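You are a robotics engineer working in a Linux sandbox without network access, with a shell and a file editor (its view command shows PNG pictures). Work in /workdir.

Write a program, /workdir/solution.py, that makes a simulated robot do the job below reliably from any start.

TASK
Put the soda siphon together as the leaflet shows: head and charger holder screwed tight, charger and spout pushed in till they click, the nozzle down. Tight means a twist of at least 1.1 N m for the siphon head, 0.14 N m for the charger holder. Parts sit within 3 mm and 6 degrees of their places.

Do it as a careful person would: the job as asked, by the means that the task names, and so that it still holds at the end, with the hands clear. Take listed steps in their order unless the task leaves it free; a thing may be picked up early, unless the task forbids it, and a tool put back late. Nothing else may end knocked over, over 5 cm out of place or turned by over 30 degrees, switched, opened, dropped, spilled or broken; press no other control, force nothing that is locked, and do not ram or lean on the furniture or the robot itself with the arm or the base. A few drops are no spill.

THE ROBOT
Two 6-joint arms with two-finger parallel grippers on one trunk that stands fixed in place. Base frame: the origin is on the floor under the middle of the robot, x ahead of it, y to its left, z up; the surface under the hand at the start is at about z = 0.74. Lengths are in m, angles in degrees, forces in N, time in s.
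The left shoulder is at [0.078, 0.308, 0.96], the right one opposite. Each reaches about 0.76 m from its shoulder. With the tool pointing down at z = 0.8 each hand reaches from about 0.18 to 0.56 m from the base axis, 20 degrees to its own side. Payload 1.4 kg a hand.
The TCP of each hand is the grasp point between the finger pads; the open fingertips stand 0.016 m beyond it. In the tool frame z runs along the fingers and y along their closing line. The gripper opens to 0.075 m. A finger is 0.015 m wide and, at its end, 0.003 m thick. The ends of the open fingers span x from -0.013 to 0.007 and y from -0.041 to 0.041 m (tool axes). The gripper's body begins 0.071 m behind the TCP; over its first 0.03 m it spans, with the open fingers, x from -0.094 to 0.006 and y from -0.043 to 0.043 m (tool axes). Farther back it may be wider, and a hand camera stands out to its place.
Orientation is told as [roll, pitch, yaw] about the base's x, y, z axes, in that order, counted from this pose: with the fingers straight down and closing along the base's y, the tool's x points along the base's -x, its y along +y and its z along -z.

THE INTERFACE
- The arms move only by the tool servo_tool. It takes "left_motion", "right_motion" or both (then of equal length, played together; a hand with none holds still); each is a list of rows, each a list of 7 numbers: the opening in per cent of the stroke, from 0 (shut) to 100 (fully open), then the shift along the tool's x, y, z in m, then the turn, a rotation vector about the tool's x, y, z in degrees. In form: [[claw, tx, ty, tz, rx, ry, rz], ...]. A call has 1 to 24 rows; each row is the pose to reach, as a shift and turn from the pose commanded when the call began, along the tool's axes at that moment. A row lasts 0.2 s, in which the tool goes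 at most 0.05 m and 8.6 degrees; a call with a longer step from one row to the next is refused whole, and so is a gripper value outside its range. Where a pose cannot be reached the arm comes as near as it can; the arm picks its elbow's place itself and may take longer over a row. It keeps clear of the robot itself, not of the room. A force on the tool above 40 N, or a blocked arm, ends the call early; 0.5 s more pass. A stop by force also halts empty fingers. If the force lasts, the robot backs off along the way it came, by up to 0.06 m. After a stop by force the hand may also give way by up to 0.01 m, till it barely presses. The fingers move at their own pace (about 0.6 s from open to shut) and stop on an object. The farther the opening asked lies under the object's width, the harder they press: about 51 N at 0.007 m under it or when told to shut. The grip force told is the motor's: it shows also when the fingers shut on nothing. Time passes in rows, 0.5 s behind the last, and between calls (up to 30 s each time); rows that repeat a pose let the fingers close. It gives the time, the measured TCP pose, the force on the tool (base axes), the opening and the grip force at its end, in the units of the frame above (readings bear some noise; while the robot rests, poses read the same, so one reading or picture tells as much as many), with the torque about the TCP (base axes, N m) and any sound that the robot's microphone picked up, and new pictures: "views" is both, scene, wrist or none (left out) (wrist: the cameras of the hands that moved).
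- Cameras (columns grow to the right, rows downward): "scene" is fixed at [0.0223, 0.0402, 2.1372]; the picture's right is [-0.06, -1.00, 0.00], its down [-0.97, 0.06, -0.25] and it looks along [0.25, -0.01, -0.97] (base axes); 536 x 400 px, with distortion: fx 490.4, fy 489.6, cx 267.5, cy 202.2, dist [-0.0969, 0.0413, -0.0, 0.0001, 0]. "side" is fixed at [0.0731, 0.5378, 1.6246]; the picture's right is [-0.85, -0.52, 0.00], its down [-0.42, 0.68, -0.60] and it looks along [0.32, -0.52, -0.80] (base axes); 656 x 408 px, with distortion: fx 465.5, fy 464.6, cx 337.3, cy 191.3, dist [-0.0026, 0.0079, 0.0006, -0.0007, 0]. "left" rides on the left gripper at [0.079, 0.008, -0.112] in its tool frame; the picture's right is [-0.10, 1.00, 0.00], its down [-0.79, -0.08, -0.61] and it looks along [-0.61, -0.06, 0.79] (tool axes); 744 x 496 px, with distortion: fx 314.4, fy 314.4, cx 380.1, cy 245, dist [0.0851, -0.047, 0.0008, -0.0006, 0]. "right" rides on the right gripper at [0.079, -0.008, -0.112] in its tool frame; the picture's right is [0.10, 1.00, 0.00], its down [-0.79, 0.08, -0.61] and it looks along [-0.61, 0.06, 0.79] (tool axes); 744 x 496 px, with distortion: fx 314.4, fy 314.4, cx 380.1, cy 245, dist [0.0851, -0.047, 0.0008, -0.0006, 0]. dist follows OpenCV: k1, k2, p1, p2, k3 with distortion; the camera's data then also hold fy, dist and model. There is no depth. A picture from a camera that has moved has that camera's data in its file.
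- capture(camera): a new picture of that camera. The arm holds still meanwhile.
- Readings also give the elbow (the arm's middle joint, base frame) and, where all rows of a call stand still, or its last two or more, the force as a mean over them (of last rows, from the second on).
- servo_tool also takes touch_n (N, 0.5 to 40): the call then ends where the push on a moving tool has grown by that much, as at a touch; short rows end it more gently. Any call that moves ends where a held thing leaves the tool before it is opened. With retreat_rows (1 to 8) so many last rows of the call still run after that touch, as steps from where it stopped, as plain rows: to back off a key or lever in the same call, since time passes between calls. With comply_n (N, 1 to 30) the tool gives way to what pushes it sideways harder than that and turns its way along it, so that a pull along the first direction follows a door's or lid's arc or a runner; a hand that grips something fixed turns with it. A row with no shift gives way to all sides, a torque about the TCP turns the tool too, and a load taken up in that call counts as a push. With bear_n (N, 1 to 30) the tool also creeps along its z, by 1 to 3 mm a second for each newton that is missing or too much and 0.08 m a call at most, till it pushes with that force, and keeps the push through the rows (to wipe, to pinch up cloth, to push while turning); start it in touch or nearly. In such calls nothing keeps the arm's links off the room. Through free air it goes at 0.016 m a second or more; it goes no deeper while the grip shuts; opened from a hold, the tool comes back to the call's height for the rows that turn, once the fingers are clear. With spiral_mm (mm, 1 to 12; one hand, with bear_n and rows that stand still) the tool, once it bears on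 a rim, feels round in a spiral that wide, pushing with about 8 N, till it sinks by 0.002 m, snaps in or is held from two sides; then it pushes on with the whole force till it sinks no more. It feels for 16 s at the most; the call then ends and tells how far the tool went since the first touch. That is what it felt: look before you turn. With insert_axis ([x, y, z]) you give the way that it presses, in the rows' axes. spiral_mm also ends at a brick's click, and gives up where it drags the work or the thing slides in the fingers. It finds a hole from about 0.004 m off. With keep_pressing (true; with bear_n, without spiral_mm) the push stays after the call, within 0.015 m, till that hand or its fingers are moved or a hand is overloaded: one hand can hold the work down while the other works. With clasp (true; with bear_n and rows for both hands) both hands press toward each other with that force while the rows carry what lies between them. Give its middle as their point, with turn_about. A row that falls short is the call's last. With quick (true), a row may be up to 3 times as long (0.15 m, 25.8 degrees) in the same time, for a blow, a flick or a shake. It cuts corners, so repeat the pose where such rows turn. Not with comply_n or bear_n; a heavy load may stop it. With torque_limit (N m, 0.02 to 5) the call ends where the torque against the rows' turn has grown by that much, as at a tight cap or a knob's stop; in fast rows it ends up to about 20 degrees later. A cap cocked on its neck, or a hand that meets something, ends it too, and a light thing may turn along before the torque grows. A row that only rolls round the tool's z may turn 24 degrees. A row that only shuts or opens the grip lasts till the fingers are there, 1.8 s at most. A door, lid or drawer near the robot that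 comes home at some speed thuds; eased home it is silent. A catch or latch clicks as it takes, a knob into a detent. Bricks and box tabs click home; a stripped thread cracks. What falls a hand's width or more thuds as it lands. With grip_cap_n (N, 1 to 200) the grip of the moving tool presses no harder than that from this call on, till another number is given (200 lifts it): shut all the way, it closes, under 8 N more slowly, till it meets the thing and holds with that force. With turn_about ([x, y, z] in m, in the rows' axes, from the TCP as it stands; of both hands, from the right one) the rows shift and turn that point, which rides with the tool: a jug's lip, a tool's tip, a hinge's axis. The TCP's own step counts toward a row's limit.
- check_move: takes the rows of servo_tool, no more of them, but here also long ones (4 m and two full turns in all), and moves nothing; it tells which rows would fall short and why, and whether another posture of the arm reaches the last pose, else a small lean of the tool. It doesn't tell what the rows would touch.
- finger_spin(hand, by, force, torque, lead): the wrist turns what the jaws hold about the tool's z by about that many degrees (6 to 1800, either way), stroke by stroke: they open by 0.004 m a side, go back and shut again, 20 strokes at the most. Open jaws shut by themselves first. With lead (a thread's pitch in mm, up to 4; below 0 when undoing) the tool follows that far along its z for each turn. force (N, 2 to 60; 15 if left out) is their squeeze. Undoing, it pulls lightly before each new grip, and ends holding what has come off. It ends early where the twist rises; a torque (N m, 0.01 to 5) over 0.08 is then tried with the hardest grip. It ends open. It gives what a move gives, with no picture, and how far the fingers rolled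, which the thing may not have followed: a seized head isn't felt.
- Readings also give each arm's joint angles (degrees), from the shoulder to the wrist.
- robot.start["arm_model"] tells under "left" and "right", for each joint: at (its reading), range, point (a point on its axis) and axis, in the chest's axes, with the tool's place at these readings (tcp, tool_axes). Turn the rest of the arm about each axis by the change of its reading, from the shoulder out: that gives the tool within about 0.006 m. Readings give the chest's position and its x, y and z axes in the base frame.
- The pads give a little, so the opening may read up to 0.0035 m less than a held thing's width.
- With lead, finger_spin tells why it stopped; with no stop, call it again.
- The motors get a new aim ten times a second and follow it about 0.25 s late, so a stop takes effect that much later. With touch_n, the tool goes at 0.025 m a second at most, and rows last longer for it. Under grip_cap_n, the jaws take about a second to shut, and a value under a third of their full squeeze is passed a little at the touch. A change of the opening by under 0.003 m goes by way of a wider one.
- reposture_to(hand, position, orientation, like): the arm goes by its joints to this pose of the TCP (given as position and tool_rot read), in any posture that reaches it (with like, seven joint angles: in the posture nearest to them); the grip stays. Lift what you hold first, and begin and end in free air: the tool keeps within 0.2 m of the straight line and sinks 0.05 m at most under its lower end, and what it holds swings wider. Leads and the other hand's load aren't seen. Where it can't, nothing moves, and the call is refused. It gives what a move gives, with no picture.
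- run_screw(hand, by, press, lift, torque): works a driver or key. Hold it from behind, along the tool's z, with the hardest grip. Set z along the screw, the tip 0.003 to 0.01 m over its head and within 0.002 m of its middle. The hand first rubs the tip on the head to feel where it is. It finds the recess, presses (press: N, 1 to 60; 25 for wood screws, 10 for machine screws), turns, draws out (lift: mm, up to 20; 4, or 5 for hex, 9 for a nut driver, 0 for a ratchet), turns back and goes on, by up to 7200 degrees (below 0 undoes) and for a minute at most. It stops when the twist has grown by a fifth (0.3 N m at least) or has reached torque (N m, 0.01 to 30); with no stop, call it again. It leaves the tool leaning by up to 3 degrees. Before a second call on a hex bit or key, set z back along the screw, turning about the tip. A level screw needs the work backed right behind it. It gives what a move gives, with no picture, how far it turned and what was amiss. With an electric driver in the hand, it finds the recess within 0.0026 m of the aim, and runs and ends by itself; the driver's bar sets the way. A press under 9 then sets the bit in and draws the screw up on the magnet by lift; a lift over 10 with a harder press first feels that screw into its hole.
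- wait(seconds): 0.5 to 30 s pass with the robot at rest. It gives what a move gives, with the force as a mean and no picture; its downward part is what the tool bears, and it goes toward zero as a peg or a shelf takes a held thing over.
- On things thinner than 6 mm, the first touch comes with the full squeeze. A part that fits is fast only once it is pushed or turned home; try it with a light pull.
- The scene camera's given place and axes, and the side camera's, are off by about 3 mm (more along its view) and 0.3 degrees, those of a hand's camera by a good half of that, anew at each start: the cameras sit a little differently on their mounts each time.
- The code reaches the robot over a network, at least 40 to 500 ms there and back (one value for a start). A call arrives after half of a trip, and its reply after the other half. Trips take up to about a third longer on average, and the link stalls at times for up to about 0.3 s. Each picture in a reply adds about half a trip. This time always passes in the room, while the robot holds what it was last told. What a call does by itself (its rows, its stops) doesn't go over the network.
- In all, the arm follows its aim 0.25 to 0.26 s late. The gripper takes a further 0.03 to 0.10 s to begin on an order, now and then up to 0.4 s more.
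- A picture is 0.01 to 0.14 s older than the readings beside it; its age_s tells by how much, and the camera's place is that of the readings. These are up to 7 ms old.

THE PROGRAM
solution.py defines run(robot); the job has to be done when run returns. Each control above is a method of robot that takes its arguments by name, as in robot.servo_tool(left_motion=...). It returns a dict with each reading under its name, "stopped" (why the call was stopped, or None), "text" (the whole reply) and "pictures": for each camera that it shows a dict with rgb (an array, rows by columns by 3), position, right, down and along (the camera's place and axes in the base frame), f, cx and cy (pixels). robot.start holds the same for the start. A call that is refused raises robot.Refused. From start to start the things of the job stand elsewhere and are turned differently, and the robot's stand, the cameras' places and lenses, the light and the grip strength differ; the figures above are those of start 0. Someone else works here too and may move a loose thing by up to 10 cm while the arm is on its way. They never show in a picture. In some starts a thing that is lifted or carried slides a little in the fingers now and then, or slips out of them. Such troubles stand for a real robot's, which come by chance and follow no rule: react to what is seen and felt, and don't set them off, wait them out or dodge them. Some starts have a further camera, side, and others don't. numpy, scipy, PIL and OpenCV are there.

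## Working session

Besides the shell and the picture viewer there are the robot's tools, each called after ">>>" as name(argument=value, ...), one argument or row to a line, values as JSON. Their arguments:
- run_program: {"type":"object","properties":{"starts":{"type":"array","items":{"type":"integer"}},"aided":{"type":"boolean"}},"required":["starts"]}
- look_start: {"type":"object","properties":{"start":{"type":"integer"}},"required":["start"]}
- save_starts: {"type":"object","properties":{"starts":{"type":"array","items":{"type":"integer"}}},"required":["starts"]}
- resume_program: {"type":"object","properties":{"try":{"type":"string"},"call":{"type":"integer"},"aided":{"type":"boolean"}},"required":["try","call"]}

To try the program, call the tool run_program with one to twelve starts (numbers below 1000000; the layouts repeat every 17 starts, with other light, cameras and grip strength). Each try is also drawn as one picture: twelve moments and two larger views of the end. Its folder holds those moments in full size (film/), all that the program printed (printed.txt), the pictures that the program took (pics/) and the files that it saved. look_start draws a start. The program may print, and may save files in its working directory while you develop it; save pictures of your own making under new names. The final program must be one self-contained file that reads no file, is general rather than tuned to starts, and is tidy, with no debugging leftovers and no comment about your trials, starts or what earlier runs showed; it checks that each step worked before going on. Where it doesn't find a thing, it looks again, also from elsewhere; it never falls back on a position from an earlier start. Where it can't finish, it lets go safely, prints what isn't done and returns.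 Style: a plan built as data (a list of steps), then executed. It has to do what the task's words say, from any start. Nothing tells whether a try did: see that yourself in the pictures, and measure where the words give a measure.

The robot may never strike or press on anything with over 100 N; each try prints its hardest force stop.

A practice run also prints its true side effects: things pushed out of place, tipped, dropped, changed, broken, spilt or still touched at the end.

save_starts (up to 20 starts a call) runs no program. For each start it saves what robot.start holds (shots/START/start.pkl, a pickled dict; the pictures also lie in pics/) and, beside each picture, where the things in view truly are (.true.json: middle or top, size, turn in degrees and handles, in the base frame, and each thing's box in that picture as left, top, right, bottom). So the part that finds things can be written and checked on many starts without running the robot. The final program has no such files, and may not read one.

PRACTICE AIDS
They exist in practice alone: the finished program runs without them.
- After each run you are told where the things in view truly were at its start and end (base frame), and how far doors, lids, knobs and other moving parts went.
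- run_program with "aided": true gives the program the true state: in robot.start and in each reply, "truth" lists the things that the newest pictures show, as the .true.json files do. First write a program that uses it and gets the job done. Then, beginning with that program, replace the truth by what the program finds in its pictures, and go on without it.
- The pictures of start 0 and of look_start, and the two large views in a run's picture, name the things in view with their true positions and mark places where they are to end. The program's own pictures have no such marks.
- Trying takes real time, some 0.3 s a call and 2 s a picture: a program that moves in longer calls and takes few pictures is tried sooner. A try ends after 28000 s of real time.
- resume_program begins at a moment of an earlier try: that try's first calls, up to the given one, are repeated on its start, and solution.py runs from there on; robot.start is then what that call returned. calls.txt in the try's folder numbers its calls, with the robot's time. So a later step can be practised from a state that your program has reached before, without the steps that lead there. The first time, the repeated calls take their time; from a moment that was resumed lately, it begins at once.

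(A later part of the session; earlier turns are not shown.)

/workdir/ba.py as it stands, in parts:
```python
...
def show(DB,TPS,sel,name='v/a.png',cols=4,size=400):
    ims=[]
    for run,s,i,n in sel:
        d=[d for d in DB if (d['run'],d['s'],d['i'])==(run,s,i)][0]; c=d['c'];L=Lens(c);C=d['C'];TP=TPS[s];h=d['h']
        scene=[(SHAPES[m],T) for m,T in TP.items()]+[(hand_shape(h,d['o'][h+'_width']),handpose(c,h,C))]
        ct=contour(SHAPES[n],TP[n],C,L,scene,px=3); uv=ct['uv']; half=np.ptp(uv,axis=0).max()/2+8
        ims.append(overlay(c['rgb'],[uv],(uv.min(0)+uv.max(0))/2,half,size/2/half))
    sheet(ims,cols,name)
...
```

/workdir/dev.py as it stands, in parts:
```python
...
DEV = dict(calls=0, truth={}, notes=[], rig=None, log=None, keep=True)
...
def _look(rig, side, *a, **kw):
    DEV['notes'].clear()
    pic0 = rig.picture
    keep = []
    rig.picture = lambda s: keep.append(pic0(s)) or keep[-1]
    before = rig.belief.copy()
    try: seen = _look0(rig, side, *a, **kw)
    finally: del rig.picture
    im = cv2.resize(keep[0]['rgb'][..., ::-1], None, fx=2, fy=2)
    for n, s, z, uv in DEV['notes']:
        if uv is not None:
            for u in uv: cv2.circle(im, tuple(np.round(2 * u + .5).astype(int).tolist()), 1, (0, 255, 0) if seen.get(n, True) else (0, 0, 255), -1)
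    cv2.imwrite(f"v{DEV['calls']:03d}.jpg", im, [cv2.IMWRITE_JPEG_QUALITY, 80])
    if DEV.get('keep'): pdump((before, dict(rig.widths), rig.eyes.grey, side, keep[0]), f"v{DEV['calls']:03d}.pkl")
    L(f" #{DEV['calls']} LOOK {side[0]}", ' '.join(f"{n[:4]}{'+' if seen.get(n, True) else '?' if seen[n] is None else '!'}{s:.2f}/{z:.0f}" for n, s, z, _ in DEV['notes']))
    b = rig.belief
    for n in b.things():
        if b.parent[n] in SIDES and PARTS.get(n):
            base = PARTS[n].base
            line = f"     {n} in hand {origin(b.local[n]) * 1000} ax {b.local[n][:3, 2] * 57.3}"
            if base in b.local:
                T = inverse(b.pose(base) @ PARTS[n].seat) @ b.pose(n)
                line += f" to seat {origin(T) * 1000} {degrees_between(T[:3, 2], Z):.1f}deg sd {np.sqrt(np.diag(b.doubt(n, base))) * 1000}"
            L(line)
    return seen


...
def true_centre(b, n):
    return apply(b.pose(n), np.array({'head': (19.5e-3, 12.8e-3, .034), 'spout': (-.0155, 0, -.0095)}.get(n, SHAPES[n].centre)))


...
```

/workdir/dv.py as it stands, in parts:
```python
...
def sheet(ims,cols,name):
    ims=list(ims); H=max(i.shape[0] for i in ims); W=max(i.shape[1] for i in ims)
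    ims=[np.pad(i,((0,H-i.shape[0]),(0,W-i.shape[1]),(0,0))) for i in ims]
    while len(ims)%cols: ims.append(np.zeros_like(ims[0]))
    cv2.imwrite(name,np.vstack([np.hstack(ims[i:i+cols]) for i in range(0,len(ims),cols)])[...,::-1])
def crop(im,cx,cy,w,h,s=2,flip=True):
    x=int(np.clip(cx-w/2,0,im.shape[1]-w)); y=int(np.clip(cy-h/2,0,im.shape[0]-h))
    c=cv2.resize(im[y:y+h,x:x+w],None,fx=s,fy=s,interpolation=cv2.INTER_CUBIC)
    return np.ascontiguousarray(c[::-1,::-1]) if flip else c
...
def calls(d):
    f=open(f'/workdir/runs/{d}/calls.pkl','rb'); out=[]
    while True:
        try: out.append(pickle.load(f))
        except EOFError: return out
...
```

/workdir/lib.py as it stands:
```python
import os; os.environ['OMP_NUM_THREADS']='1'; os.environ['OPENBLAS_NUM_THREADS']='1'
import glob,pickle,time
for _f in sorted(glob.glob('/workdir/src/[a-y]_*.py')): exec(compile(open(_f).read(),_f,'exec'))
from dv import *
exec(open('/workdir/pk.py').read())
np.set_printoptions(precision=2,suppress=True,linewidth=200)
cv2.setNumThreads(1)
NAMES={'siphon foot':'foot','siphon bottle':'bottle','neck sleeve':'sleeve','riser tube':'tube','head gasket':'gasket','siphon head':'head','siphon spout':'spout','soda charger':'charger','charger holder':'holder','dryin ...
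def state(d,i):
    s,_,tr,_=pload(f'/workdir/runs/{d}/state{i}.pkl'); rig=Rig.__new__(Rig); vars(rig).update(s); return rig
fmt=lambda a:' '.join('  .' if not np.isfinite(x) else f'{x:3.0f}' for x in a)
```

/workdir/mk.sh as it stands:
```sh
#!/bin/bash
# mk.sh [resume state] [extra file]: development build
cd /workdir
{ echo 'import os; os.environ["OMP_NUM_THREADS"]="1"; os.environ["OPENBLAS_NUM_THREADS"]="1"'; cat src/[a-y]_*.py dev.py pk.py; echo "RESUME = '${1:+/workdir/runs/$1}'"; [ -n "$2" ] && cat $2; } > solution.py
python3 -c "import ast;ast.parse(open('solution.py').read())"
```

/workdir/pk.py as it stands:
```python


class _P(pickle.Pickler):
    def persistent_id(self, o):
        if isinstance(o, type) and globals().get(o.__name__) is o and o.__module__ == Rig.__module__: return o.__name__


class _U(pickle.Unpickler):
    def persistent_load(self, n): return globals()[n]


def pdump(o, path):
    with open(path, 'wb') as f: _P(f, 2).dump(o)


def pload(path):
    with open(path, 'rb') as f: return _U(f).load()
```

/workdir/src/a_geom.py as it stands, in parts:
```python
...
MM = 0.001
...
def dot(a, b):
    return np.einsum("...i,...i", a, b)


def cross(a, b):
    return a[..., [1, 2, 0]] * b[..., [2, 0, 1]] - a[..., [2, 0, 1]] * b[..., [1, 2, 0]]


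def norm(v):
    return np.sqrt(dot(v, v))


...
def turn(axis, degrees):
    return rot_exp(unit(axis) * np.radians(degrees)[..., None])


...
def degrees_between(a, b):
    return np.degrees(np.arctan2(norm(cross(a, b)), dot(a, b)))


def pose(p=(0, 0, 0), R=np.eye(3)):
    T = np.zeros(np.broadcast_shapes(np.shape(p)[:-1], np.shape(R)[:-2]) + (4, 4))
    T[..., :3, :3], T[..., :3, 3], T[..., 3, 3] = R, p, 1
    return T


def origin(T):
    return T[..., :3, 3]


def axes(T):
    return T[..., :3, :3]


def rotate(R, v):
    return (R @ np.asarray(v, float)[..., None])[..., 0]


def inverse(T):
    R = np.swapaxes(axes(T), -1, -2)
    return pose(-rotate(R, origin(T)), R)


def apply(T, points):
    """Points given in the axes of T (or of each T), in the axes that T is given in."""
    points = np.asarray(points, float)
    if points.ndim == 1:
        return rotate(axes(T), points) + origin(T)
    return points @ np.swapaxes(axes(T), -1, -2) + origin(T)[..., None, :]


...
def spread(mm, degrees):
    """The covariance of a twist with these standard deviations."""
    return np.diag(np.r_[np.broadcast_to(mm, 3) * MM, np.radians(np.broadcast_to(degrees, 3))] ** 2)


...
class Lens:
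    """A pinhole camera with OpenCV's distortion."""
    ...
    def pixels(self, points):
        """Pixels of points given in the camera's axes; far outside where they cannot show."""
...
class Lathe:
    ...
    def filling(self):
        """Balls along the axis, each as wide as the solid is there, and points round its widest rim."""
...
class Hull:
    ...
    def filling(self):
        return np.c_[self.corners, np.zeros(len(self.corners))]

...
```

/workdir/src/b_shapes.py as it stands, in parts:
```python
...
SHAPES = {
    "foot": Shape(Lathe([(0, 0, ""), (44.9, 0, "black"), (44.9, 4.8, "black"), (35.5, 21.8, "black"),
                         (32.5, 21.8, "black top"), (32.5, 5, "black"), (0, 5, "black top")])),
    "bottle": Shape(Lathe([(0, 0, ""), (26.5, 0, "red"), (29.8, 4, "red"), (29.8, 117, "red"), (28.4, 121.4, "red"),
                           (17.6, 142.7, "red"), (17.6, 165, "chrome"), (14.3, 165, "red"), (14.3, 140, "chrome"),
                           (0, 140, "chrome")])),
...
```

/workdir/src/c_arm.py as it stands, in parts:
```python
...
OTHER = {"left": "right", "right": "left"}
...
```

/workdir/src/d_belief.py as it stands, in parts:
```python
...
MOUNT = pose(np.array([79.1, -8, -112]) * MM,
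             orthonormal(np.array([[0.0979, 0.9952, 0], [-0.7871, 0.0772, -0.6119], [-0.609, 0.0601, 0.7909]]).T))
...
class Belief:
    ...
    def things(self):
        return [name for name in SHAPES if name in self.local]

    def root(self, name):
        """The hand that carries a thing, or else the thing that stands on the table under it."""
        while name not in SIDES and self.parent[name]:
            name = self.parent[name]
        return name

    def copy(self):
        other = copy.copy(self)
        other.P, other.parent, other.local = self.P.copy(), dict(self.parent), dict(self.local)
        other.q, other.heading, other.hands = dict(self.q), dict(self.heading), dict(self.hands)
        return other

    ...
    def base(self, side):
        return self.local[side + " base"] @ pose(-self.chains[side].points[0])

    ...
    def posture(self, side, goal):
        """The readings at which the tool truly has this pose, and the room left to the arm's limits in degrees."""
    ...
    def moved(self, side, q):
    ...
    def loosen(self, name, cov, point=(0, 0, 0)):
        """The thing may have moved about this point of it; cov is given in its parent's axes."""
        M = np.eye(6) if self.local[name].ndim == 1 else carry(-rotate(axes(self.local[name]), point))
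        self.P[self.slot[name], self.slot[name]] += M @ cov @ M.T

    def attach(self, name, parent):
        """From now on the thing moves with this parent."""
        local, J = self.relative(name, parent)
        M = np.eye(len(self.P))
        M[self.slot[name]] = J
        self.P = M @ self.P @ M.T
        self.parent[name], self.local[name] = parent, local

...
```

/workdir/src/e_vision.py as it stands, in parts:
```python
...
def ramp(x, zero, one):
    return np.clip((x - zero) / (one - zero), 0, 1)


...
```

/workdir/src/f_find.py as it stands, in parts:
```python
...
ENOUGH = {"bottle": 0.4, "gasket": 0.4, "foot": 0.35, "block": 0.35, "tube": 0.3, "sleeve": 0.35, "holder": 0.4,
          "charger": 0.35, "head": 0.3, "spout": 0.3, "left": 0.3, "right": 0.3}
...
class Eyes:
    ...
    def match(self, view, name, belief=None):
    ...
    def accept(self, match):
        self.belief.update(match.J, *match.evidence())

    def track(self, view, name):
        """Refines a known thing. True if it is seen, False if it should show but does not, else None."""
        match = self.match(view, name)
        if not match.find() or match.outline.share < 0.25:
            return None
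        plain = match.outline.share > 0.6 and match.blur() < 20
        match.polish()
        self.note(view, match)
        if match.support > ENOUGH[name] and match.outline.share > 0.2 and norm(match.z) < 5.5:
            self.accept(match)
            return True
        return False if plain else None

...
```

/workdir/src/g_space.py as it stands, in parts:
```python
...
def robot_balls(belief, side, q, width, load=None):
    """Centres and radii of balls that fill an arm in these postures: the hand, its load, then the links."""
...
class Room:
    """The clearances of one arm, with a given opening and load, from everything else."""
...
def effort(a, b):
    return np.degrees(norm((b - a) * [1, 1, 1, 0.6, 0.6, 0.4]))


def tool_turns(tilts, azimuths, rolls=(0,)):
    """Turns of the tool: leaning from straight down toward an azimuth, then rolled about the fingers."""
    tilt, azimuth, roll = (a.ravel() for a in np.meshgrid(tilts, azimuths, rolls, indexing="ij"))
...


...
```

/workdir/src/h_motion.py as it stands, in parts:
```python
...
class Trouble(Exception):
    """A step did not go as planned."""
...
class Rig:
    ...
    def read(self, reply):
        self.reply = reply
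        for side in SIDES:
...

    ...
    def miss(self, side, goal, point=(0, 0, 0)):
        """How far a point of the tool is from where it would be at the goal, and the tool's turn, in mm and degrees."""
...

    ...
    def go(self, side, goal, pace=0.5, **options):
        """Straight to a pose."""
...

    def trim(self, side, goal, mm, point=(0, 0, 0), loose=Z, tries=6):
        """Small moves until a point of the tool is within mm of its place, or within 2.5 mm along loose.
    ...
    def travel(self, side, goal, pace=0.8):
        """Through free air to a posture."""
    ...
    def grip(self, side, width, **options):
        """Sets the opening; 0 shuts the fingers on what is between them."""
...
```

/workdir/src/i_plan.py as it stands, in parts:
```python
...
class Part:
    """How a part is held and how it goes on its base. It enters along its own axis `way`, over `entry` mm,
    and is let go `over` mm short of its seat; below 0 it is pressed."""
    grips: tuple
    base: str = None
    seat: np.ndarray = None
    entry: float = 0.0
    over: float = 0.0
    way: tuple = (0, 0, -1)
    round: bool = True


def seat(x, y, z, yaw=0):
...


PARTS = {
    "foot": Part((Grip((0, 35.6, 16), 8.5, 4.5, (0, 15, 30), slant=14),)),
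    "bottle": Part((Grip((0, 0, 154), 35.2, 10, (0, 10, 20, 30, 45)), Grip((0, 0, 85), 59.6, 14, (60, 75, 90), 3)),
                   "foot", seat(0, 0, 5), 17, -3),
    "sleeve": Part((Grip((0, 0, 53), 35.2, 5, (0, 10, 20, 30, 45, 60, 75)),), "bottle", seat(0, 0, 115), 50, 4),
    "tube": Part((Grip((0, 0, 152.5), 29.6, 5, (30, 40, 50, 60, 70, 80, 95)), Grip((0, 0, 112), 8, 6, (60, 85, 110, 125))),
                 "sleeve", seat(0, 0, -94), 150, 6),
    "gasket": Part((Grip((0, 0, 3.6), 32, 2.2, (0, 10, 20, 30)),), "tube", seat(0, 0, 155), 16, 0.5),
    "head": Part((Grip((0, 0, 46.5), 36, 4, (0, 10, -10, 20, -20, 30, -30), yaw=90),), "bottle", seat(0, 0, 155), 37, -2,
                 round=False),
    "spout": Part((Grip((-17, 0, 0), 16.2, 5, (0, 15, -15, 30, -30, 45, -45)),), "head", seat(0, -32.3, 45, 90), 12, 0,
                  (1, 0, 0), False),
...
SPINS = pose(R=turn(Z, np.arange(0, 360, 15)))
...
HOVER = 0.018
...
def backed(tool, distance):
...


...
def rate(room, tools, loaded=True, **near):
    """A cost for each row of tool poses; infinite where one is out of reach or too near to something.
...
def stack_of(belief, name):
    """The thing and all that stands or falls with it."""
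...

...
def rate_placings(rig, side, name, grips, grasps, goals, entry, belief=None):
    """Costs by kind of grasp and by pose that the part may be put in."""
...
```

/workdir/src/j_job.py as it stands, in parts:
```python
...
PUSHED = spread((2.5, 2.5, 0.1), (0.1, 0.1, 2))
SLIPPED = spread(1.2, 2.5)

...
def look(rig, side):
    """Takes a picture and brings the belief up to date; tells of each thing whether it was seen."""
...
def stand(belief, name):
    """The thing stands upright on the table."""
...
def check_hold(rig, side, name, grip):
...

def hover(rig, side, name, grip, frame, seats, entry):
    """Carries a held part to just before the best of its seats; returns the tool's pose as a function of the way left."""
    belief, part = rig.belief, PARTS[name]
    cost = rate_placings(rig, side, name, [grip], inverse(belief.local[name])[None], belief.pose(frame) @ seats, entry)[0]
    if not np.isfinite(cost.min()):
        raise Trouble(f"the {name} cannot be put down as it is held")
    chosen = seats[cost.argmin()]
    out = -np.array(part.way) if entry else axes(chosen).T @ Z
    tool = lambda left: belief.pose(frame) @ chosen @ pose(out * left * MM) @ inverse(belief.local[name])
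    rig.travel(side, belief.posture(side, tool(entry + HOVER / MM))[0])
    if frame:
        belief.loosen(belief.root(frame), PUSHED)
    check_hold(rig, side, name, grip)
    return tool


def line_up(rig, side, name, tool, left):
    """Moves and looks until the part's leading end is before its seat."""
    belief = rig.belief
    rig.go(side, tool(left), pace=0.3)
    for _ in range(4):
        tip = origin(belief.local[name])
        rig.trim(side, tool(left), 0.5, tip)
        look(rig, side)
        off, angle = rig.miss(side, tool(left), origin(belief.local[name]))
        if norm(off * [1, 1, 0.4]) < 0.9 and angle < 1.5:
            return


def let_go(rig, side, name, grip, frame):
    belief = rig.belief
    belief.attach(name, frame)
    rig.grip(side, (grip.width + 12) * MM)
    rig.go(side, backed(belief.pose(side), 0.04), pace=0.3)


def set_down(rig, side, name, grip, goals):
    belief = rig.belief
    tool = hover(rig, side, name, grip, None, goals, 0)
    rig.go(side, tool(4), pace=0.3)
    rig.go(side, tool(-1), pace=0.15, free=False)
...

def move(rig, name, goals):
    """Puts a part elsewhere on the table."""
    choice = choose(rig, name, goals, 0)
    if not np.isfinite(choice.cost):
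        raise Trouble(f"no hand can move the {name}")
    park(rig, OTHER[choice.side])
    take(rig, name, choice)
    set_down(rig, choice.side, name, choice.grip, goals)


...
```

View /workdir/v/a.png

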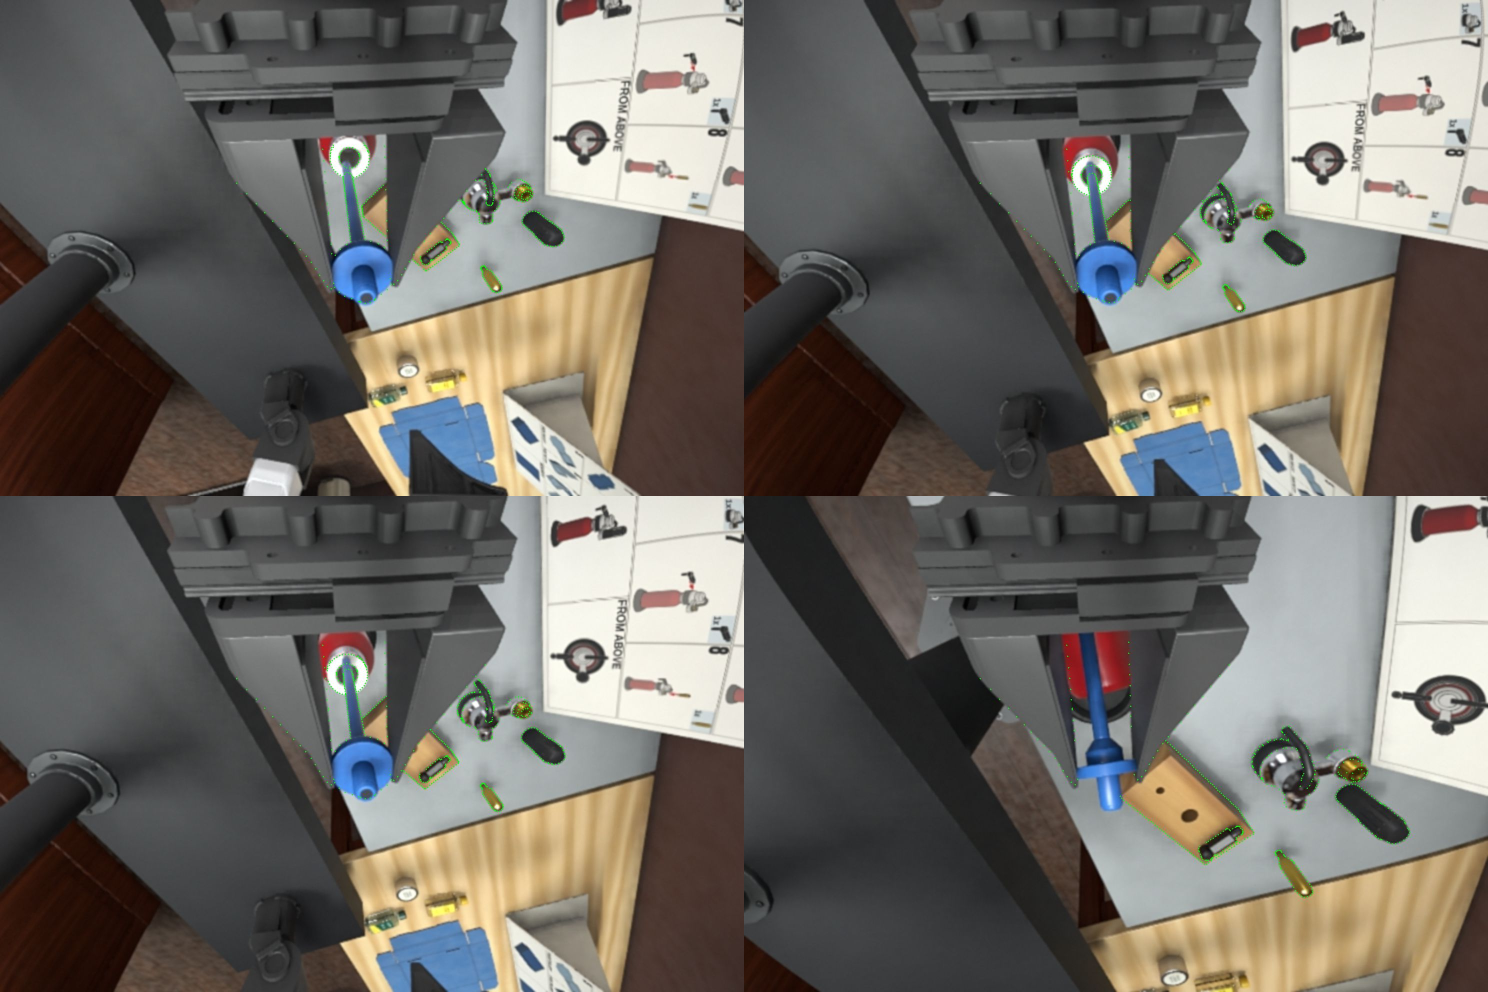

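```bash
cd /workdir && python3 - <<'E'
from lib import *
ims=[]
for n in ('101','117','125','137','139'):
    b,w,g,side,pic=pload(f'runs/014_start10/v{n}.pkl')
    uv=Lens(pic).pixels(apply(inverse(b.pose(side+' camera'))@b.pose('sleeve'),np.array([[0,0,.056]])))[0]
    ims.append(crop(pic['rgb'],uv[0],uv[1],100 if n=='101' else 70,100 if n=='101' else 70,4 if n=='101' else 6))
sheet(ims,3,'v/a.png')
for c in calls('014_start10'):
    if c[0] in (136,138,140): print(c[0],c[3].keys(), c[3].get('truth'))
E
```

```text
136 dict_keys(['stopped', 'text', 'clock', 'left_position', 'left_tool_rot', 'left_force', 'left_mean force', 'left_ft_torque', 'left_width', 'left_grip_force', 'left_joint angles', 'left_elbow', 'right_position', 'right_tool_rot', 'right_force', 'right_mean force', 'right_ft_torque', 'right_width', 'right_grip_force', 'right_joint angles', 'right_elbow', "left joints allow a turn about the tool's z of", 'chest position', 'chest axes', 'truth']) [{'name': 'siphon foot', 'centre': [0.293, 0.034, 0.751], 'size': [0.09, 0.09, 0.022], 'yaw': 123.0, 'tilt': 0, 'foot_top_z': [0.74, 0.762]}, {'name': 'siphon bottle', 'centre': [0.292, 0.035, 0.827], 'size': [0.06, 0.06, 0.165], 'yaw': -95.0, 'tilt': 0, 'foot_top_z': [0.745, 0.91]}, {'name': 'neck sleeve', 'centre': [0.292, 0.034, 0.888], 'size': [0.035, 0.035, 0.056], 'yaw': 145.0, 'tilt': 0, 'foot_top_z': [0.86, 0.916]}, {'name': 'riser tube', 'centre': [0.294, 0.041, 1.01], 'size': [0.03, 0.03, 0.171], 'yaw': 125.0, 'tilt': 4, 'foot_top_z': [0.924, 1.097]}, {'name': 'head gasket', 'centre': [0.44, 0.304, 0.743], 'size': [0.032, 0.03, 0.007], 'yaw': 43.0, 'tilt': 0, 'foot_top_z': [0.74, 0.747]}, {'name': 'siphon head', 'centre': [0.47, -0.118, 0.774], 'size': [0.091, 0.076, 0.069], 'yaw': -6.0, 'tilt': 0, 'foot_top_z':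 [0.74, 0.809]}, {'name': 'siphon spout', 'centre': [0.362, -0.187, 0.778], 'size': [0.017, 0.034, 0.055], 'yaw': -63.0, 'tilt': 90, 'foot_top_z': [0.76, 0.795]}, {'name': 'soda charger', 'centre': [0.443, -0.287, 0.772], 'size': [0.018, 0.018, 0.065], 'yaw': -155.0, 'tilt': 0, 'foot_top_z': [0.74, 0.805]}, {'name': 'charger holder', 'centre': [0.531, -0.214, 0.777], 'size': [0.03, 0.03, 0.074], 'yaw': 125.0, 'tilt': 0, 'foot_top_z': [0.74, 0.814]}, {'name': 'garnish tin', 'centre': [0.245, -0.49, 0.752], 'size': [0.048, 0.048, 0.024], 'yaw': -90.0, 'tilt': 0, 'foot_top_z': [0.74, 0.764]}, {'name': 'drying block', 'centre': [0.337, -0.143, 0.76], 'size': [0.15, 0.07, 0.04], 'yaw': -63.0, 'tilt': 0, 'foot_top_z': [0.74, 0.78]}, {'name': 'syrup flask', 'centre': [0.316, -0.575, 0.751], 'size': [0.04, 0.093, 0.022], 'yaw': -93.0, 'tilt': 0, 'foot_top_z': [0.74, 0.762]}, {'name': 'gin flask', 'centre': [0.176, -0.574, 0.751], 'size': [0.04, 0.093, 0.022], 'yaw': -86.0, 'tilt': 0, 'foot_top_z': [0.74, 0.762]}, {'name': 'blue pizza box inner wall', 'centre': [0.245, -0.684, 0.741], 'handles': [[0.245, -0.667, 0.741]], 'moves': 'turns', 'axis': [1.0, 0.0, 0.0], 'pivot': [0.245, -0.709, 0.741], 'now': 0.0, 'shut_open': [90.0, 0.0]}, {'name': 'leaflet', 'centre': [0.651, 0.035, 0.873], 'size': [0.42, 0.193, 0.265], 'yaw': -91.0, 'tilt': 0, 'foot_top_z': [0.74, 1.005]}, {'name': 'blue pizza box wall top', 'centre': [0.245, -0.712, 0.741], 'moves': 'turns', 'axis': [1.0, 0.0, 0.0], 'pivot': [0.245, -0.716, 0.741], 'now': -0.0, 'shut_open': [90.0, 0.0]}]
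138 dict_keys(['stopped', 'text', 'clock', 'left_position', 'left_tool_rot', 'left_force', 'left_mean force', 'left_ft_torque', 'left_width', 'left_grip_force', 'left_joint angles', 'left_elbow', 'right_position', 'right_tool_rot', 'right_force', 'right_mean force', 'right_ft_torque', 'right_width', 'right_grip_force', 'right_joint angles', 'right_elbow', "left joints allow a turn about the tool's z of", 'chest position', 'chest axes', 'truth']) [{'name': 'siphon foot', 'centre': [0.293, 0.034, 0.751], 'size': [0.09, 0.09, 0.022], 'yaw': 123.0, 'tilt': 0, 'foot_top_z': [0.74, 0.762]}, {'name': 'siphon bottle', 'centre': [0.292, 0.034, 0.827], 'size': [0.06, 0.06, 0.165], 'yaw': -95.0, 'tilt': 0, 'foot_top_z': [0.745, 0.91]}, {'name': 'neck sleeve', 'centre': [0.292, 0.034, 0.888], 'size': [0.035, 0.035, 0.056], 'yaw': 145.0, 'tilt': 0, 'foot_top_z': [0.86, 0.916]}, {'name': 'riser tube', 'centre': [0.295, 0.04, 1.001], 'size': [0.03, 0.03, 0.171], 'yaw': 125.0, 'tilt': 4, 'foot_top_z': [0.915, 1.088]}, {'name': 'head gasket', 'centre': [0.44, 0.304, 0.743], 'size': [0.032, 0.03, 0.007], 'yaw': 43.0, 'tilt': 0, 'foot_top_z': [0.74, 0.747]}, {'name': 'siphon head', 'centre': [0.47, -0.118, 0.774], 'size': [0.091, 0.076, 0.069], 'yaw': -6.0, 'tilt': 0, 'foot_top_z': [0.74, 0.809]}, {'name': 'siphon spout', 'centre': [0.362, -0.187, 0.778], 'size': [0.017, 0.034, 0.055], 'yaw': -63.0, 'tilt': 90, 'foot_top_z': [0.76, 0.795]}, {'name': 'soda charger', 'centre': [0.443, -0.287, 0.772], 'size': [0.018, 0.018, 0.065], 'yaw': -155.0, 'tilt': 0, 'foot_top_z': [0.74, 0.805]}, {'name': 'charger holder', 'centre': [0.531, -0.214, 0.777], 'size': [0.03, 0.03, 0.074], 'yaw': 125.0, 'tilt': 0, 'foot_top_z': [0.74, 0.814]}, {'name': 'garnish tin', 'centre': [0.245, -0.49, 0.752], 'size':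 [0.048, 0.048, 0.024], 'yaw': -90.0, 'tilt': 0, 'foot_top_z': [0.74, 0.764]}, {'name': 'drying block', 'centre': [0.337, -0.143, 0.76], 'size': [0.15, 0.07, 0.04], 'yaw': -63.0, 'tilt': 0, 'foot_top_z': [0.74, 0.78]}, {'name': 'syrup flask', 'centre': [0.316, -0.575, 0.751], 'size': [0.04, 0.093, 0.022], 'yaw': -93.0, 'tilt': 0, 'foot_top_z': [0.74, 0.762]}, {'name': 'gin flask', 'centre': [0.176, -0.574, 0.751], 'size': [0.04, 0.093, 0.022], 'yaw': -86.0, 'tilt': 0, 'foot_top_z': [0.74, 0.762]}, {'name': 'blue pizza box inner wall', 'centre': [0.245, -0.684, 0.741], 'handles': [[0.245, -0.667, 0.741]], 'moves': 'turns', 'axis': [1.0, 0.0, 0.0], 'pivot': [0.245, -0.709, 0.741], 'now': 0.0, 'shut_open': [90.0, 0.0]}, {'name': 'leaflet', 'centre': [0.651, 0.035, 0.873], 'size': [0.42, 0.193, 0.265], 'yaw': -91.0, 'tilt': 0, 'foot_top_z': [0.74, 1.005]}, {'name': 'blue pizza box wall top', 'centre': [0.245, -0.712, 0.741], 'moves': 'turns', 'axis': [1.0, 0.0, 0.0], 'pivot': [0.245, -0.716, 0.741], 'now': -0.0, 'shut_open': [90.0, 0.0]}]
140 dict_keys(['stopped', 'text', 'clock', 'left_position', 'left_tool_rot', 'left_force', 'left_mean force', 'left_ft_torque', 'left_width', 'left_grip_force', 'left_joint angles', 'left_elbow', 'right_position', 'right_tool_rot', 'right_force', 'right_mean force', 'right_ft_torque', 'right_width', 'right_grip_force', 'right_joint angles', 'right_elbow', "left joints allow a turn about the tool's z of", 'chest position', 'chest axes', 'truth']) [{'name': 'siphon foot', 'centre': [0.289, 0.023, 0.751], 'size': [0.09, 0.09, 0.022], 'yaw': 125.0, 'tilt': 0, 'foot_top_z': [0.74, 0.762]}, {'name': 'siphon bottle', 'centre': [0.304, 0.11, 0.778], 'size': [0.06, 0.06, 0.165], 'yaw': 38.0, 'tilt': 105, 'foot_top_z': [0.721, 0.835]}, {'name': 'neck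 sleeve', 'centre': [0.308, 0.168, 0.764], 'size': [0.035, 0.035, 0.056], 'yaw': 180.0, 'tilt': 105, 'foot_top_z': [0.736, 0.791]}, {'name': 'riser tube', 'centre': [0.302, 0.094, 0.891], 'size': [0.03, 0.03, 0.171], 'yaw': 147.0, 'tilt': 59, 'foot_top_z': [0.829, 0.953]}, {'name': 'head gasket', 'centre': [0.44, 0.304, 0.743], 'size': [0.032, 0.03, 0.007], 'yaw': 43.0, 'tilt': 0, 'foot_top_z': [0.74, 0.747]}, {'name': 'siphon head', 'centre': [0.47, -0.118, 0.774], 'size': [0.091, 0.076, 0.069], 'yaw': -6.0, 'tilt': 0, 'foot_top_z': [0.74, 0.809]}, {'name': 'siphon spout', 'centre': [0.362, -0.187, 0.778], 'size': [0.017, 0.034, 0.055], 'yaw': -63.0, 'tilt': 90, 'foot_top_z': [0.76, 0.795]}, {'name': 'soda charger', 'centre': [0.443, -0.287, 0.772], 'size': [0.018, 0.018, 0.065], 'yaw': -155.0, 'tilt': 0, 'foot_top_z': [0.74, 0.805]}, {'name': 'charger holder', 'centre': [0.531, -0.214, 0.777], 'size': [0.03, 0.03, 0.074], 'yaw': 125.0, 'tilt': 0, 'foot_top_z': [0.74, 0.814]}, {'name': 'drying block', 'centre': [0.337, -0.143, 0.76], 'size': [0.15, 0.07, 0.04], 'yaw': -63.0, 'tilt': 0, 'foot_top_z': [0.74, 0.78]}, {'name': 'garnish tin', 'centre': [0.245, -0.49, 0.752], 'size': [0.048, 0.048, 0.024], 'yaw': -90.0, 'tilt': 0, 'foot_top_z': [0.74, 0.764]}, {'name': 'syrup flask', 'centre': [0.316, -0.575, 0.751], 'size': [0.04, 0.093, 0.022], 'yaw': -93.0, 'tilt': 0, 'foot_top_z': [0.74, 0.762]}, {'name': 'gin flask', 'centre': [0.176, -0.574, 0.751], 'size': [0.04, 0.093, 0.022], 'yaw': -86.0, 'tilt': 0, 'foot_top_z': [0.74, 0.762]}, {'name': 'leaflet', 'centre': [0.651, 0.035, 0.873], 'size': [0.42, 0.193, 0.265], 'yaw': -91.0, 'tilt': 0, 'foot_top_z': [0.74, 1.005]}, {'name': 'blue pizza box inner wall', 'centre': [0.245, -0.684, 0.741], 'handles': [[0.245, -0.667, 0.741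]], 'moves': 'turns', 'axis': [1.0, 0.0, 0.0], 'pivot': [0.245, -0.709, 0.741], 'now': 0.0, 'shut_open': [90.0, 0.0]}, {'name': 'blue pizza box wall top', 'centre': [0.245, -0.712, 0.741], 'moves': 'turns', 'axis': [1.0, 0.0, 0.0], 'pivot': [0.245, -0.716, 0.741], 'now': -0.0, 'shut_open': [90.0, 0.0]}]
```

View /workdir/v/a.png

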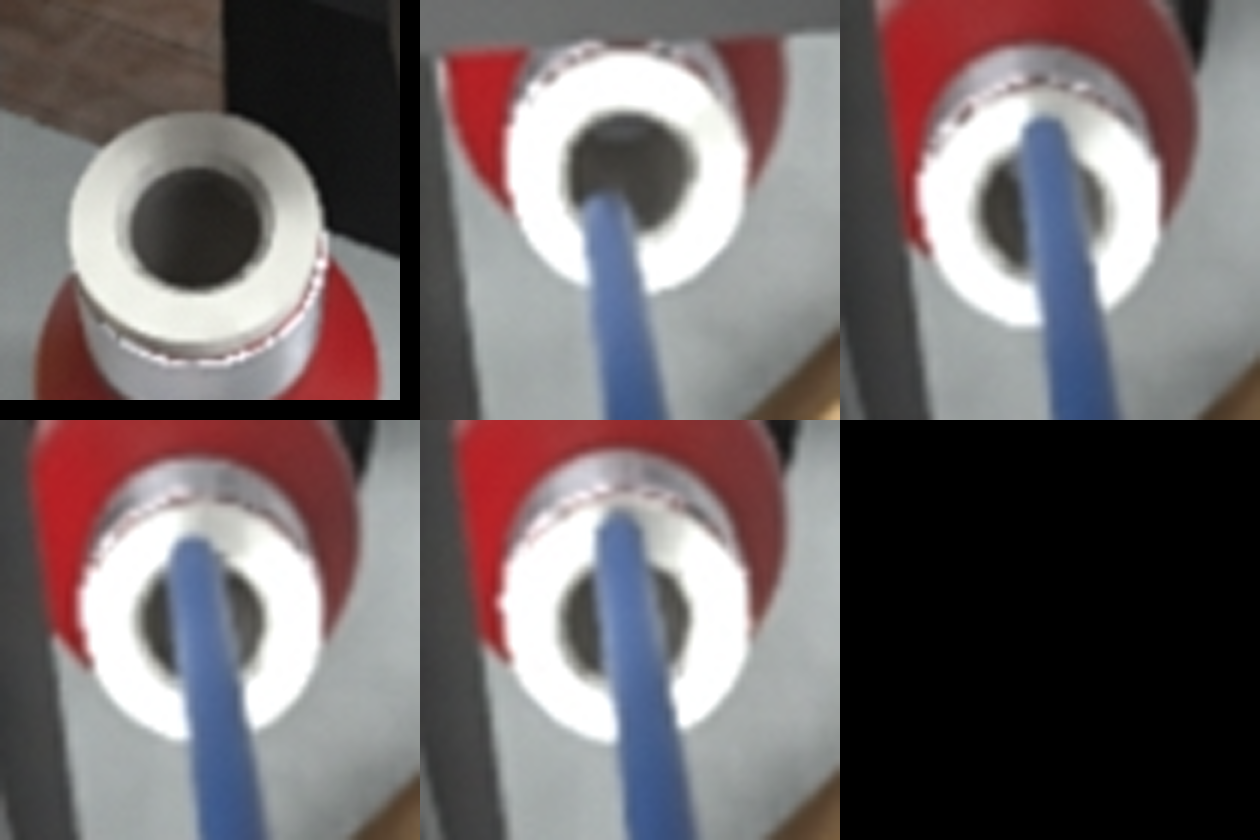

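```bash
cd /workdir
python3 - <<'E'
def sub(f,a,b):
    s=open(f).read(); assert s.count(a)==1,(f,a,s.count(a)); open(f,'w').write(s.replace(a,b))
sub('src/f_find.py','''        if match.support > ENOUGH[name] and match.outline.share > 0.2 and norm(match.z) < 5.5:
            self.accept(match)
            return True
        return False if plain else None''','''        if match.support > 0.85 * ENOUGH[name] and match.outline.share > 0.2 and norm(match.z) < 5.5:
            self.accept(match)
            return True
        return False if plain and (match.support < 0.6 * ENOUGH[name] or norm(match.z) > 5.5) else None''')
sub('src/i_plan.py','''    """How a part is held and how it goes on its base. It enters along its own axis `way`, over `entry` mm,
    and is let go `over` mm short of its seat; below 0 it is pressed."""
    grips: tuple
    base: str = None
    seat: np.ndarray = None
    entry: float = 0.0
    over: float = 0.0
    way: tuple = (0, 0, -1)
    round: bool = True
''','''    """How a part is held and how it goes on its base. It enters along its own axis `way`, over `entry` mm,
    with `play` mm to spare at the mouth, and is let go `over` mm short of its seat; below 0 it is pressed."""
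    grips: tuple
    base: str = None
    seat: np.ndarray = None
    entry: float = 0.0
    play: float = 0.0
    over: float = 0.0
    way: tuple = (0, 0, -1)
    round: bool = True
''')
s=open('src/i_plan.py').read()
for a,b in [('17, -3)','17, 2.5, -3)'),('50, 4)','50, 2.3, 4)'),('150, 6)','150, 5, 9)'),('16, 0.5)','16, 2.2, 0.5)'),('37, -2,','27, 2.5, -2,'),('90), 12, 0,','90), 12, 1.3, 0,'),('10, 0),','10, 2, 0),'),('67, 0)','67, 2.5, 0)')]:
    assert s.count(a)==1,a; s=s.replace(a,b)
s+='''

GAZE = pose(origin(MOUNT) * [1, 0, 1], turn(Y, -21))


def viewpoint(rig, side, name, points, doubt, distances=(0.17, 0.24), tilts=(15, 35, 55, 72), later=None):
    """The posture from which a hand's camera shows some points of a thing unhidden and takes most of the doubt
    away, or None. It stays clear of the other arm, also in the posture that this will take later."""
    belief, other = rig.belief, OTHER[side]
    turns = tool_turns(tilts, np.arange(0, 360, 20), (0, 60, -60, 120, -120))
    gazes = np.concatenate([backed(pose(points.mean(0), turns), distance) for distance in distances])
    tools = gazes @ inverse(GAZE)
    cost = rate(Room(belief, rig.widths, side), tools[:, None])
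    if later is not None:
        ahead = belief.copy()
        ahead.moved(other, later)
        cost = np.maximum(cost, rate(Room(ahead, rig.widths, side), tools[:, None]))
    free = np.isfinite(cost)
    if not free.any():
        return None
    q, eyes, along = belief.posture(side, tools[free])[0], origin(gazes[free]), gazes[free][:, :3, 2]
    balls = [np.column_stack(robot_balls(belief, other, belief.q[other], rig.widths[other]))]
    balls += [np.c_[apply(belief.pose(n), SHAPES[n].filling[:, :3]), SHAPES[n].filling[:, 3]]
              for n in belief.things() if n not in stack_of(belief, name)]
    balls = np.vstack(balls)
    offsets, spans = balls[:, :3] - points[:, None], (eyes[:, None] - points)[:, :, None]
    nearest = np.clip(dot(offsets, spans) / dot(spans, spans), 0, 1)[..., None] * spans
    hidden = ramp((norm(offsets - nearest) - balls[:, 3]).min(-1), 0.02, 0).mean(1)
    grain = (norm(eyes - points.mean(0)) * 0.004)[:, None, None]
    told = (np.eye(3) - 0.95 * along[:, :, None] * along[:, None]) / grain ** 2
    left = np.sqrt(np.linalg.eigvalsh(np.linalg.inv(np.linalg.inv(doubt + (0.1 * MM) ** 2 * np.eye(3)) + told))[:, -1])
    return q[np.argmin(cost[free] + 12 * hidden + 8 * left / MM + effort(belief.q[side], q) / 80)]
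'''
open('src/i_plan.py','w').write(s)
s=open('src/j_job.py').read()
a=s.index('def hover('); b=s.index('def move(')
s=s[:a]+'''def hover(rig, side, name, grip, frame, seats, entry):
    """Carries a held part to just before the best of its seats; returns the tool's pose as a function of the way left."""
    belief, part = rig.belief, PARTS[name]
    cost = rate_placings(rig, side, name, [grip], inverse(belief.local[name])[None], belief.pose(frame) @ seats, entry)[0]
    if not np.isfinite(cost.min()):
        raise Trouble(f"the {name} cannot be put down as it is held")
    chosen = seats[cost.argmin()]
    out = -np.array(part.way) if entry else axes(chosen).T @ Z
    tool = lambda left: belief.pose(frame) @ chosen @ pose(out * left * MM) @ inverse(belief.local[name])
    rig.travel(side, belief.posture(side, tool(entry + HOVER / MM))[0])
    if frame:
        belief.loosen(belief.root(frame), PUSHED)
    check_hold(rig, side, name, grip)
    return tool


def doubt_across(belief, name):
    """The covariance of a part's leading end against its base, across its way and in the room's axes."""
    part = PARTS[name]
    way = rotate(axes(part.seat), part.way)
    across = axes(belief.pose(part.base)) @ (np.eye(3) - np.outer(way, way))
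    return across @ belief.doubt(name, part.base) @ across.T


def watch(rig, side, name, later):
    """The free hand goes where its camera shows best how a part meets its base."""
    belief = rig.belief
    points = np.array([origin(belief.pose(name)), apply(belief.pose(name), SHAPES[name].centre)])
    doubt = doubt_across(belief, name)
    q = viewpoint(rig, side, PARTS[name].base, points, doubt * (3 * MM) ** 2 / np.trace(doubt), later=later)
    if q is not None:
        rig.claw[side] = 100.0
        rig.travel(side, q)
        look(rig, side)


def line_up(rig, side, name, tool, left):
    """Moves and looks until the part's leading end is before its seat."""
    belief, part, other = rig.belief, PARTS[name], OTHER[side]
    way = rotate(axes(belief.pose(name)), part.way)
    watch(rig, other, name, belief.posture(side, tool(0))[0])
    rig.go(side, tool(left), pace=0.3)
    for _ in range(5):
        rig.trim(side, tool(left), part.play / 4, origin(belief.local[name]), way, tries=4)
        look(rig, side)
        look(rig, other)
        off, angle = rig.miss(side, tool(left), origin(belief.local[name]))
        if np.sqrt(np.linalg.eigvalsh(doubt_across(belief, name))[-1]) > (0.25 + part.play / 4) * MM:
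            watch(rig, other, name, belief.posture(side, tool(0))[0])
        elif norm(cross(off, way)) < part.play / 2.5 and angle < 2:
            return
    raise Trouble(f"the {name} does not line up with its place")


def let_go(rig, side, name, grip, frame):
    belief = rig.belief
    belief.attach(name, frame)
    rig.grip(side, (grip.width + 12) * MM)
    rig.go(side, backed(belief.pose(side), 0.04), pace=0.3)


def set_down(rig, side, name, grip, goals):
    belief = rig.belief
    tool = hover(rig, side, name, grip, None, goals, 0)
    rig.go(side, tool(4), pace=0.3)
    rig.go(side, tool(-1), pace=0.15, free=False)
    let_go(rig, side, name, grip, None)
    belief.loosen(name, spread(2, 3))
    if goals[0][2, 2] > 0.99:
        stand(belief, name)
    look(rig, side)


def insert(rig, side, name, grip):
    belief, part = rig.belief, PARTS[name]
    seats = part.seat @ (np.eye(4)[None] if name == "spout" else SPINS)
    tool = hover(rig, side, name, grip, part.base, seats, part.entry)
    line_up(rig, side, name, tool, part.entry + 4)
    rig.go(side, tool(part.entry - 8), pace=0.12, free=False)
    look(rig, side)
    look(rig, OTHER[side])
    rig.go(side, tool(part.over), pace=0.25, free=False)
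    look(rig, side)
    let_go(rig, side, name, grip, part.base)
    belief.local[name] = belief.local[name] @ pose(np.array(part.way) * max(part.over, 0) * 0.7 * MM)
    belief.loosen(name, spread((0.7, 0.7, 2 + part.over / 3), 2), (0, 0, part.entry * MM))
    look(rig, side)
    look(rig, OTHER[side])


'''+s[b:]
s=s.replace('SLIPPED = spread(1.2, 2.5)','SLIPPED = spread(1.2, (2, 5, 2))')
open('src/j_job.py','w').write(s)
sub('dev.py',"""                line += f" to seat {origin(T) * 1000} {degrees_between(T[:3, 2], Z):.1f}deg sd {np.sqrt(np.diag(b.doubt(n, base))) * 1000}\"""","""                line += f" to seat {origin(T) * 1000} {degrees_between(T[:3, 2], Z):.1f}deg sd {np.sqrt(np.diag(b.doubt(n, base))) * 1000}"
                if n in DEV['truth'] and base in DEV['truth']:
                    e = (true_centre(b, n) - true_centre(b, base) - DEV['truth'][n]['centre'] + DEV['truth'][base]['centre']) * 1000
                    line += f" ERR {e} tilt {degrees_between(b.pose(n)[:3, 2], Z):.0f}/{DEV['truth'][n]['tilt']}\"""")
E
cat > show.sh <<'E'
#!/bin/bash
# show.sh RUN from-pattern [lines]
grep -v "go miss" /workdir/runs/$1/log.txt | awk "/$2/,0" | grep -v '^  File\|^    ~\|^    [a-z_]*(' | grep -v "^ #.*servo.*n[1-4] p.*/[0-9]*  *$" | sed 's/ T\[[^]]*\]//; s/  */ /g' | cut -c1-${4:-175} | head -${3:-70}
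E
chmod +x show.sh; ./mk.sh
```

```text
(no output)
```

>>> run_program(
  starts=[10,9],
  aided=true,
)

```text
start 10: the program ran to its end; ended at 270 s after 175 calls; force stops 0; side effects: siphon riser on the floor; siphon gasket is still touched; picture: runs/015_start10/film.png
truly, at the start (base frame, m): siphon foot middle [0.361, 0.085, 0.751], turned 22.0 degrees; siphon bottle middle [0.492, 0.141, 0.822], turned 92.0 degrees; neck sleeve middle [0.396, 0.19, 0.768], turned -155.0 degrees; riser tube middle [0.495, 0.04, 0.75], turned -43.0 degrees; head gasket middle [0.44, 0.304, 0.743], turned 43.0 degrees; siphon head middle [0.47, -0.118, 0.774], turned -6.0 degrees; siphon spout middle [0.362, -0.187, 0.778], turned -63.0 degrees; soda charger middle [0.443, -0.287, 0.772], turned -155.0 degrees; charger holder middle [0.531, -0.214, 0.777], turned 125.0 degrees; garnish tin middle [0.245, -0.49, 0.752], turned -90.0 degrees; syrup flask middle [0.316, -0.575, 0.751], turned -93.0 degrees; gin flask middle [0.176, -0.574, 0.751], turned -86.0 degrees; blue pizza box inner wall middle [0.245, -0.684, 0.741], turned to 0.0 degrees (shut 90.0, open 0.0); drying block middle [0.337, -0.143, 0.76], turned -63.0 degrees; blue pizza box wall top middle [0.245, -0.712, 0.741], turned to -0.0 degrees (shut 90.0, open 0.0); leaflet middle [0.641, 0.037, 0.873], turned -90.0 degrees
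truly, at the end (base frame, m): siphon foot middle [0.294, 0.036, 0.751], turned -49.0 degrees; siphon bottle middle [0.316, 0.127, 0.777], turned 10.0 degrees; neck sleeve middle [0.326, 0.185, 0.764], turned 177.0 degrees; riser tube middle [-0.198, 0.297, 0.01], turned 49.0 degrees; head gasket middle [0.298, 0.039, 0.946], turned -7.0 degrees; siphon head middle [0.47, -0.118, 0.774], turned -6.0 degrees; siphon spout middle [0.362, -0.187, 0.778], turned -63.0 degrees; soda charger middle [0.443, -0.287, 0.772], turned -155.0 degrees; charger holder middle [0.531, -0.214, 0.777], turned 125.0 degrees; drying block middle [0.337, -0.143, 0.76], turned -63.0 degrees; leaflet middle [0.651, 0.035, 0.873], turned -91.0 degrees
truly, parts that move: blue pizza box inner wall turns from 90 (shut) to 0 (open) degrees: 0 at the start, 0 to 0 on the way, 0 at the end; blue pizza box wall top turns from 90 (shut) to 0 (open) degrees: -0 at the start, -0 to -0 on the way, -0 at the end
FAILED 5 fit ['gasket'] Trouble('the gasket does not line up with its place')

start 9: the program ran to its end; ended at 382 s after 250 calls; force stops 0; side effects: none; picture: runs/015_start9/film.png
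truly, at the start (base frame, m): siphon foot middle [0.353, -0.092, 0.751], turned -178.0 degrees; siphon bottle middle [0.427, 0.233, 0.822], turned 85.0 degrees; neck sleeve middle [0.356, 0.059, 0.768], turned 2.0 degrees; riser tube middle [0.474, 0.074, 0.75], turned 96.0 degrees; head gasket middle [0.452, 0.011, 0.743], turned -97.0 degrees; siphon head middle [0.501, -0.13, 0.774], turned -139.0 degrees; siphon spout middle [0.392, -0.32, 0.778], turned -90.0 degrees; soda charger middle [0.494, -0.406, 0.772], turned 161.0 degrees; charger holder middle [0.327, -0.415, 0.777], turned 116.0 degrees; ice block middle [0.31, 0.47, 0.757], turned -96.0 degrees; drying block middle [0.39, -0.27, 0.76], turned -90.0 degrees; gold strainer lid middle [0.415, 0.43, 0.764], turned -90.0 degrees; ice dish middle [0.31, 0.5, 0.744], turned -90.0 degrees; ice block middle [0.31, 0.53, 0.757], turned -82.0 degrees; gold shaker tin middle [0.415, 0.535, 0.795], turned -90.0 degrees; gold shaker cap middle [0.51, 0.43, 0.751], turned -90.0 degrees
truly, at the end (base frame, m): siphon foot middle [0.301, -0.053, 0.751], turned -72.0 degrees; siphon bottle middle [0.301, -0.054, 0.827], turned 30.0 degrees; neck sleeve middle [0.3, -0.054, 0.888], turned 42.0 degrees; riser tube middle [0.299, -0.055, 0.851], turned 175.0 degrees; head gasket middle [0.299, -0.055, 0.924], turned 152.0 degrees; siphon head middle [0.316, -0.036, 0.941], turned 17.0 degrees; siphon spout middle [0.392, -0.32, 0.778], turned -90.0 degrees; soda charger middle [0.494, -0.406, 0.772], turned 161.0 degrees; charger holder middle [0.327, -0.415, 0.777], turned 116.0 degrees; drying block middle [0.39, -0.27, 0.76], turned -90.0 degrees; leaflet middle [0.694, -0.07, 0.873], turned -90.0 degrees
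```

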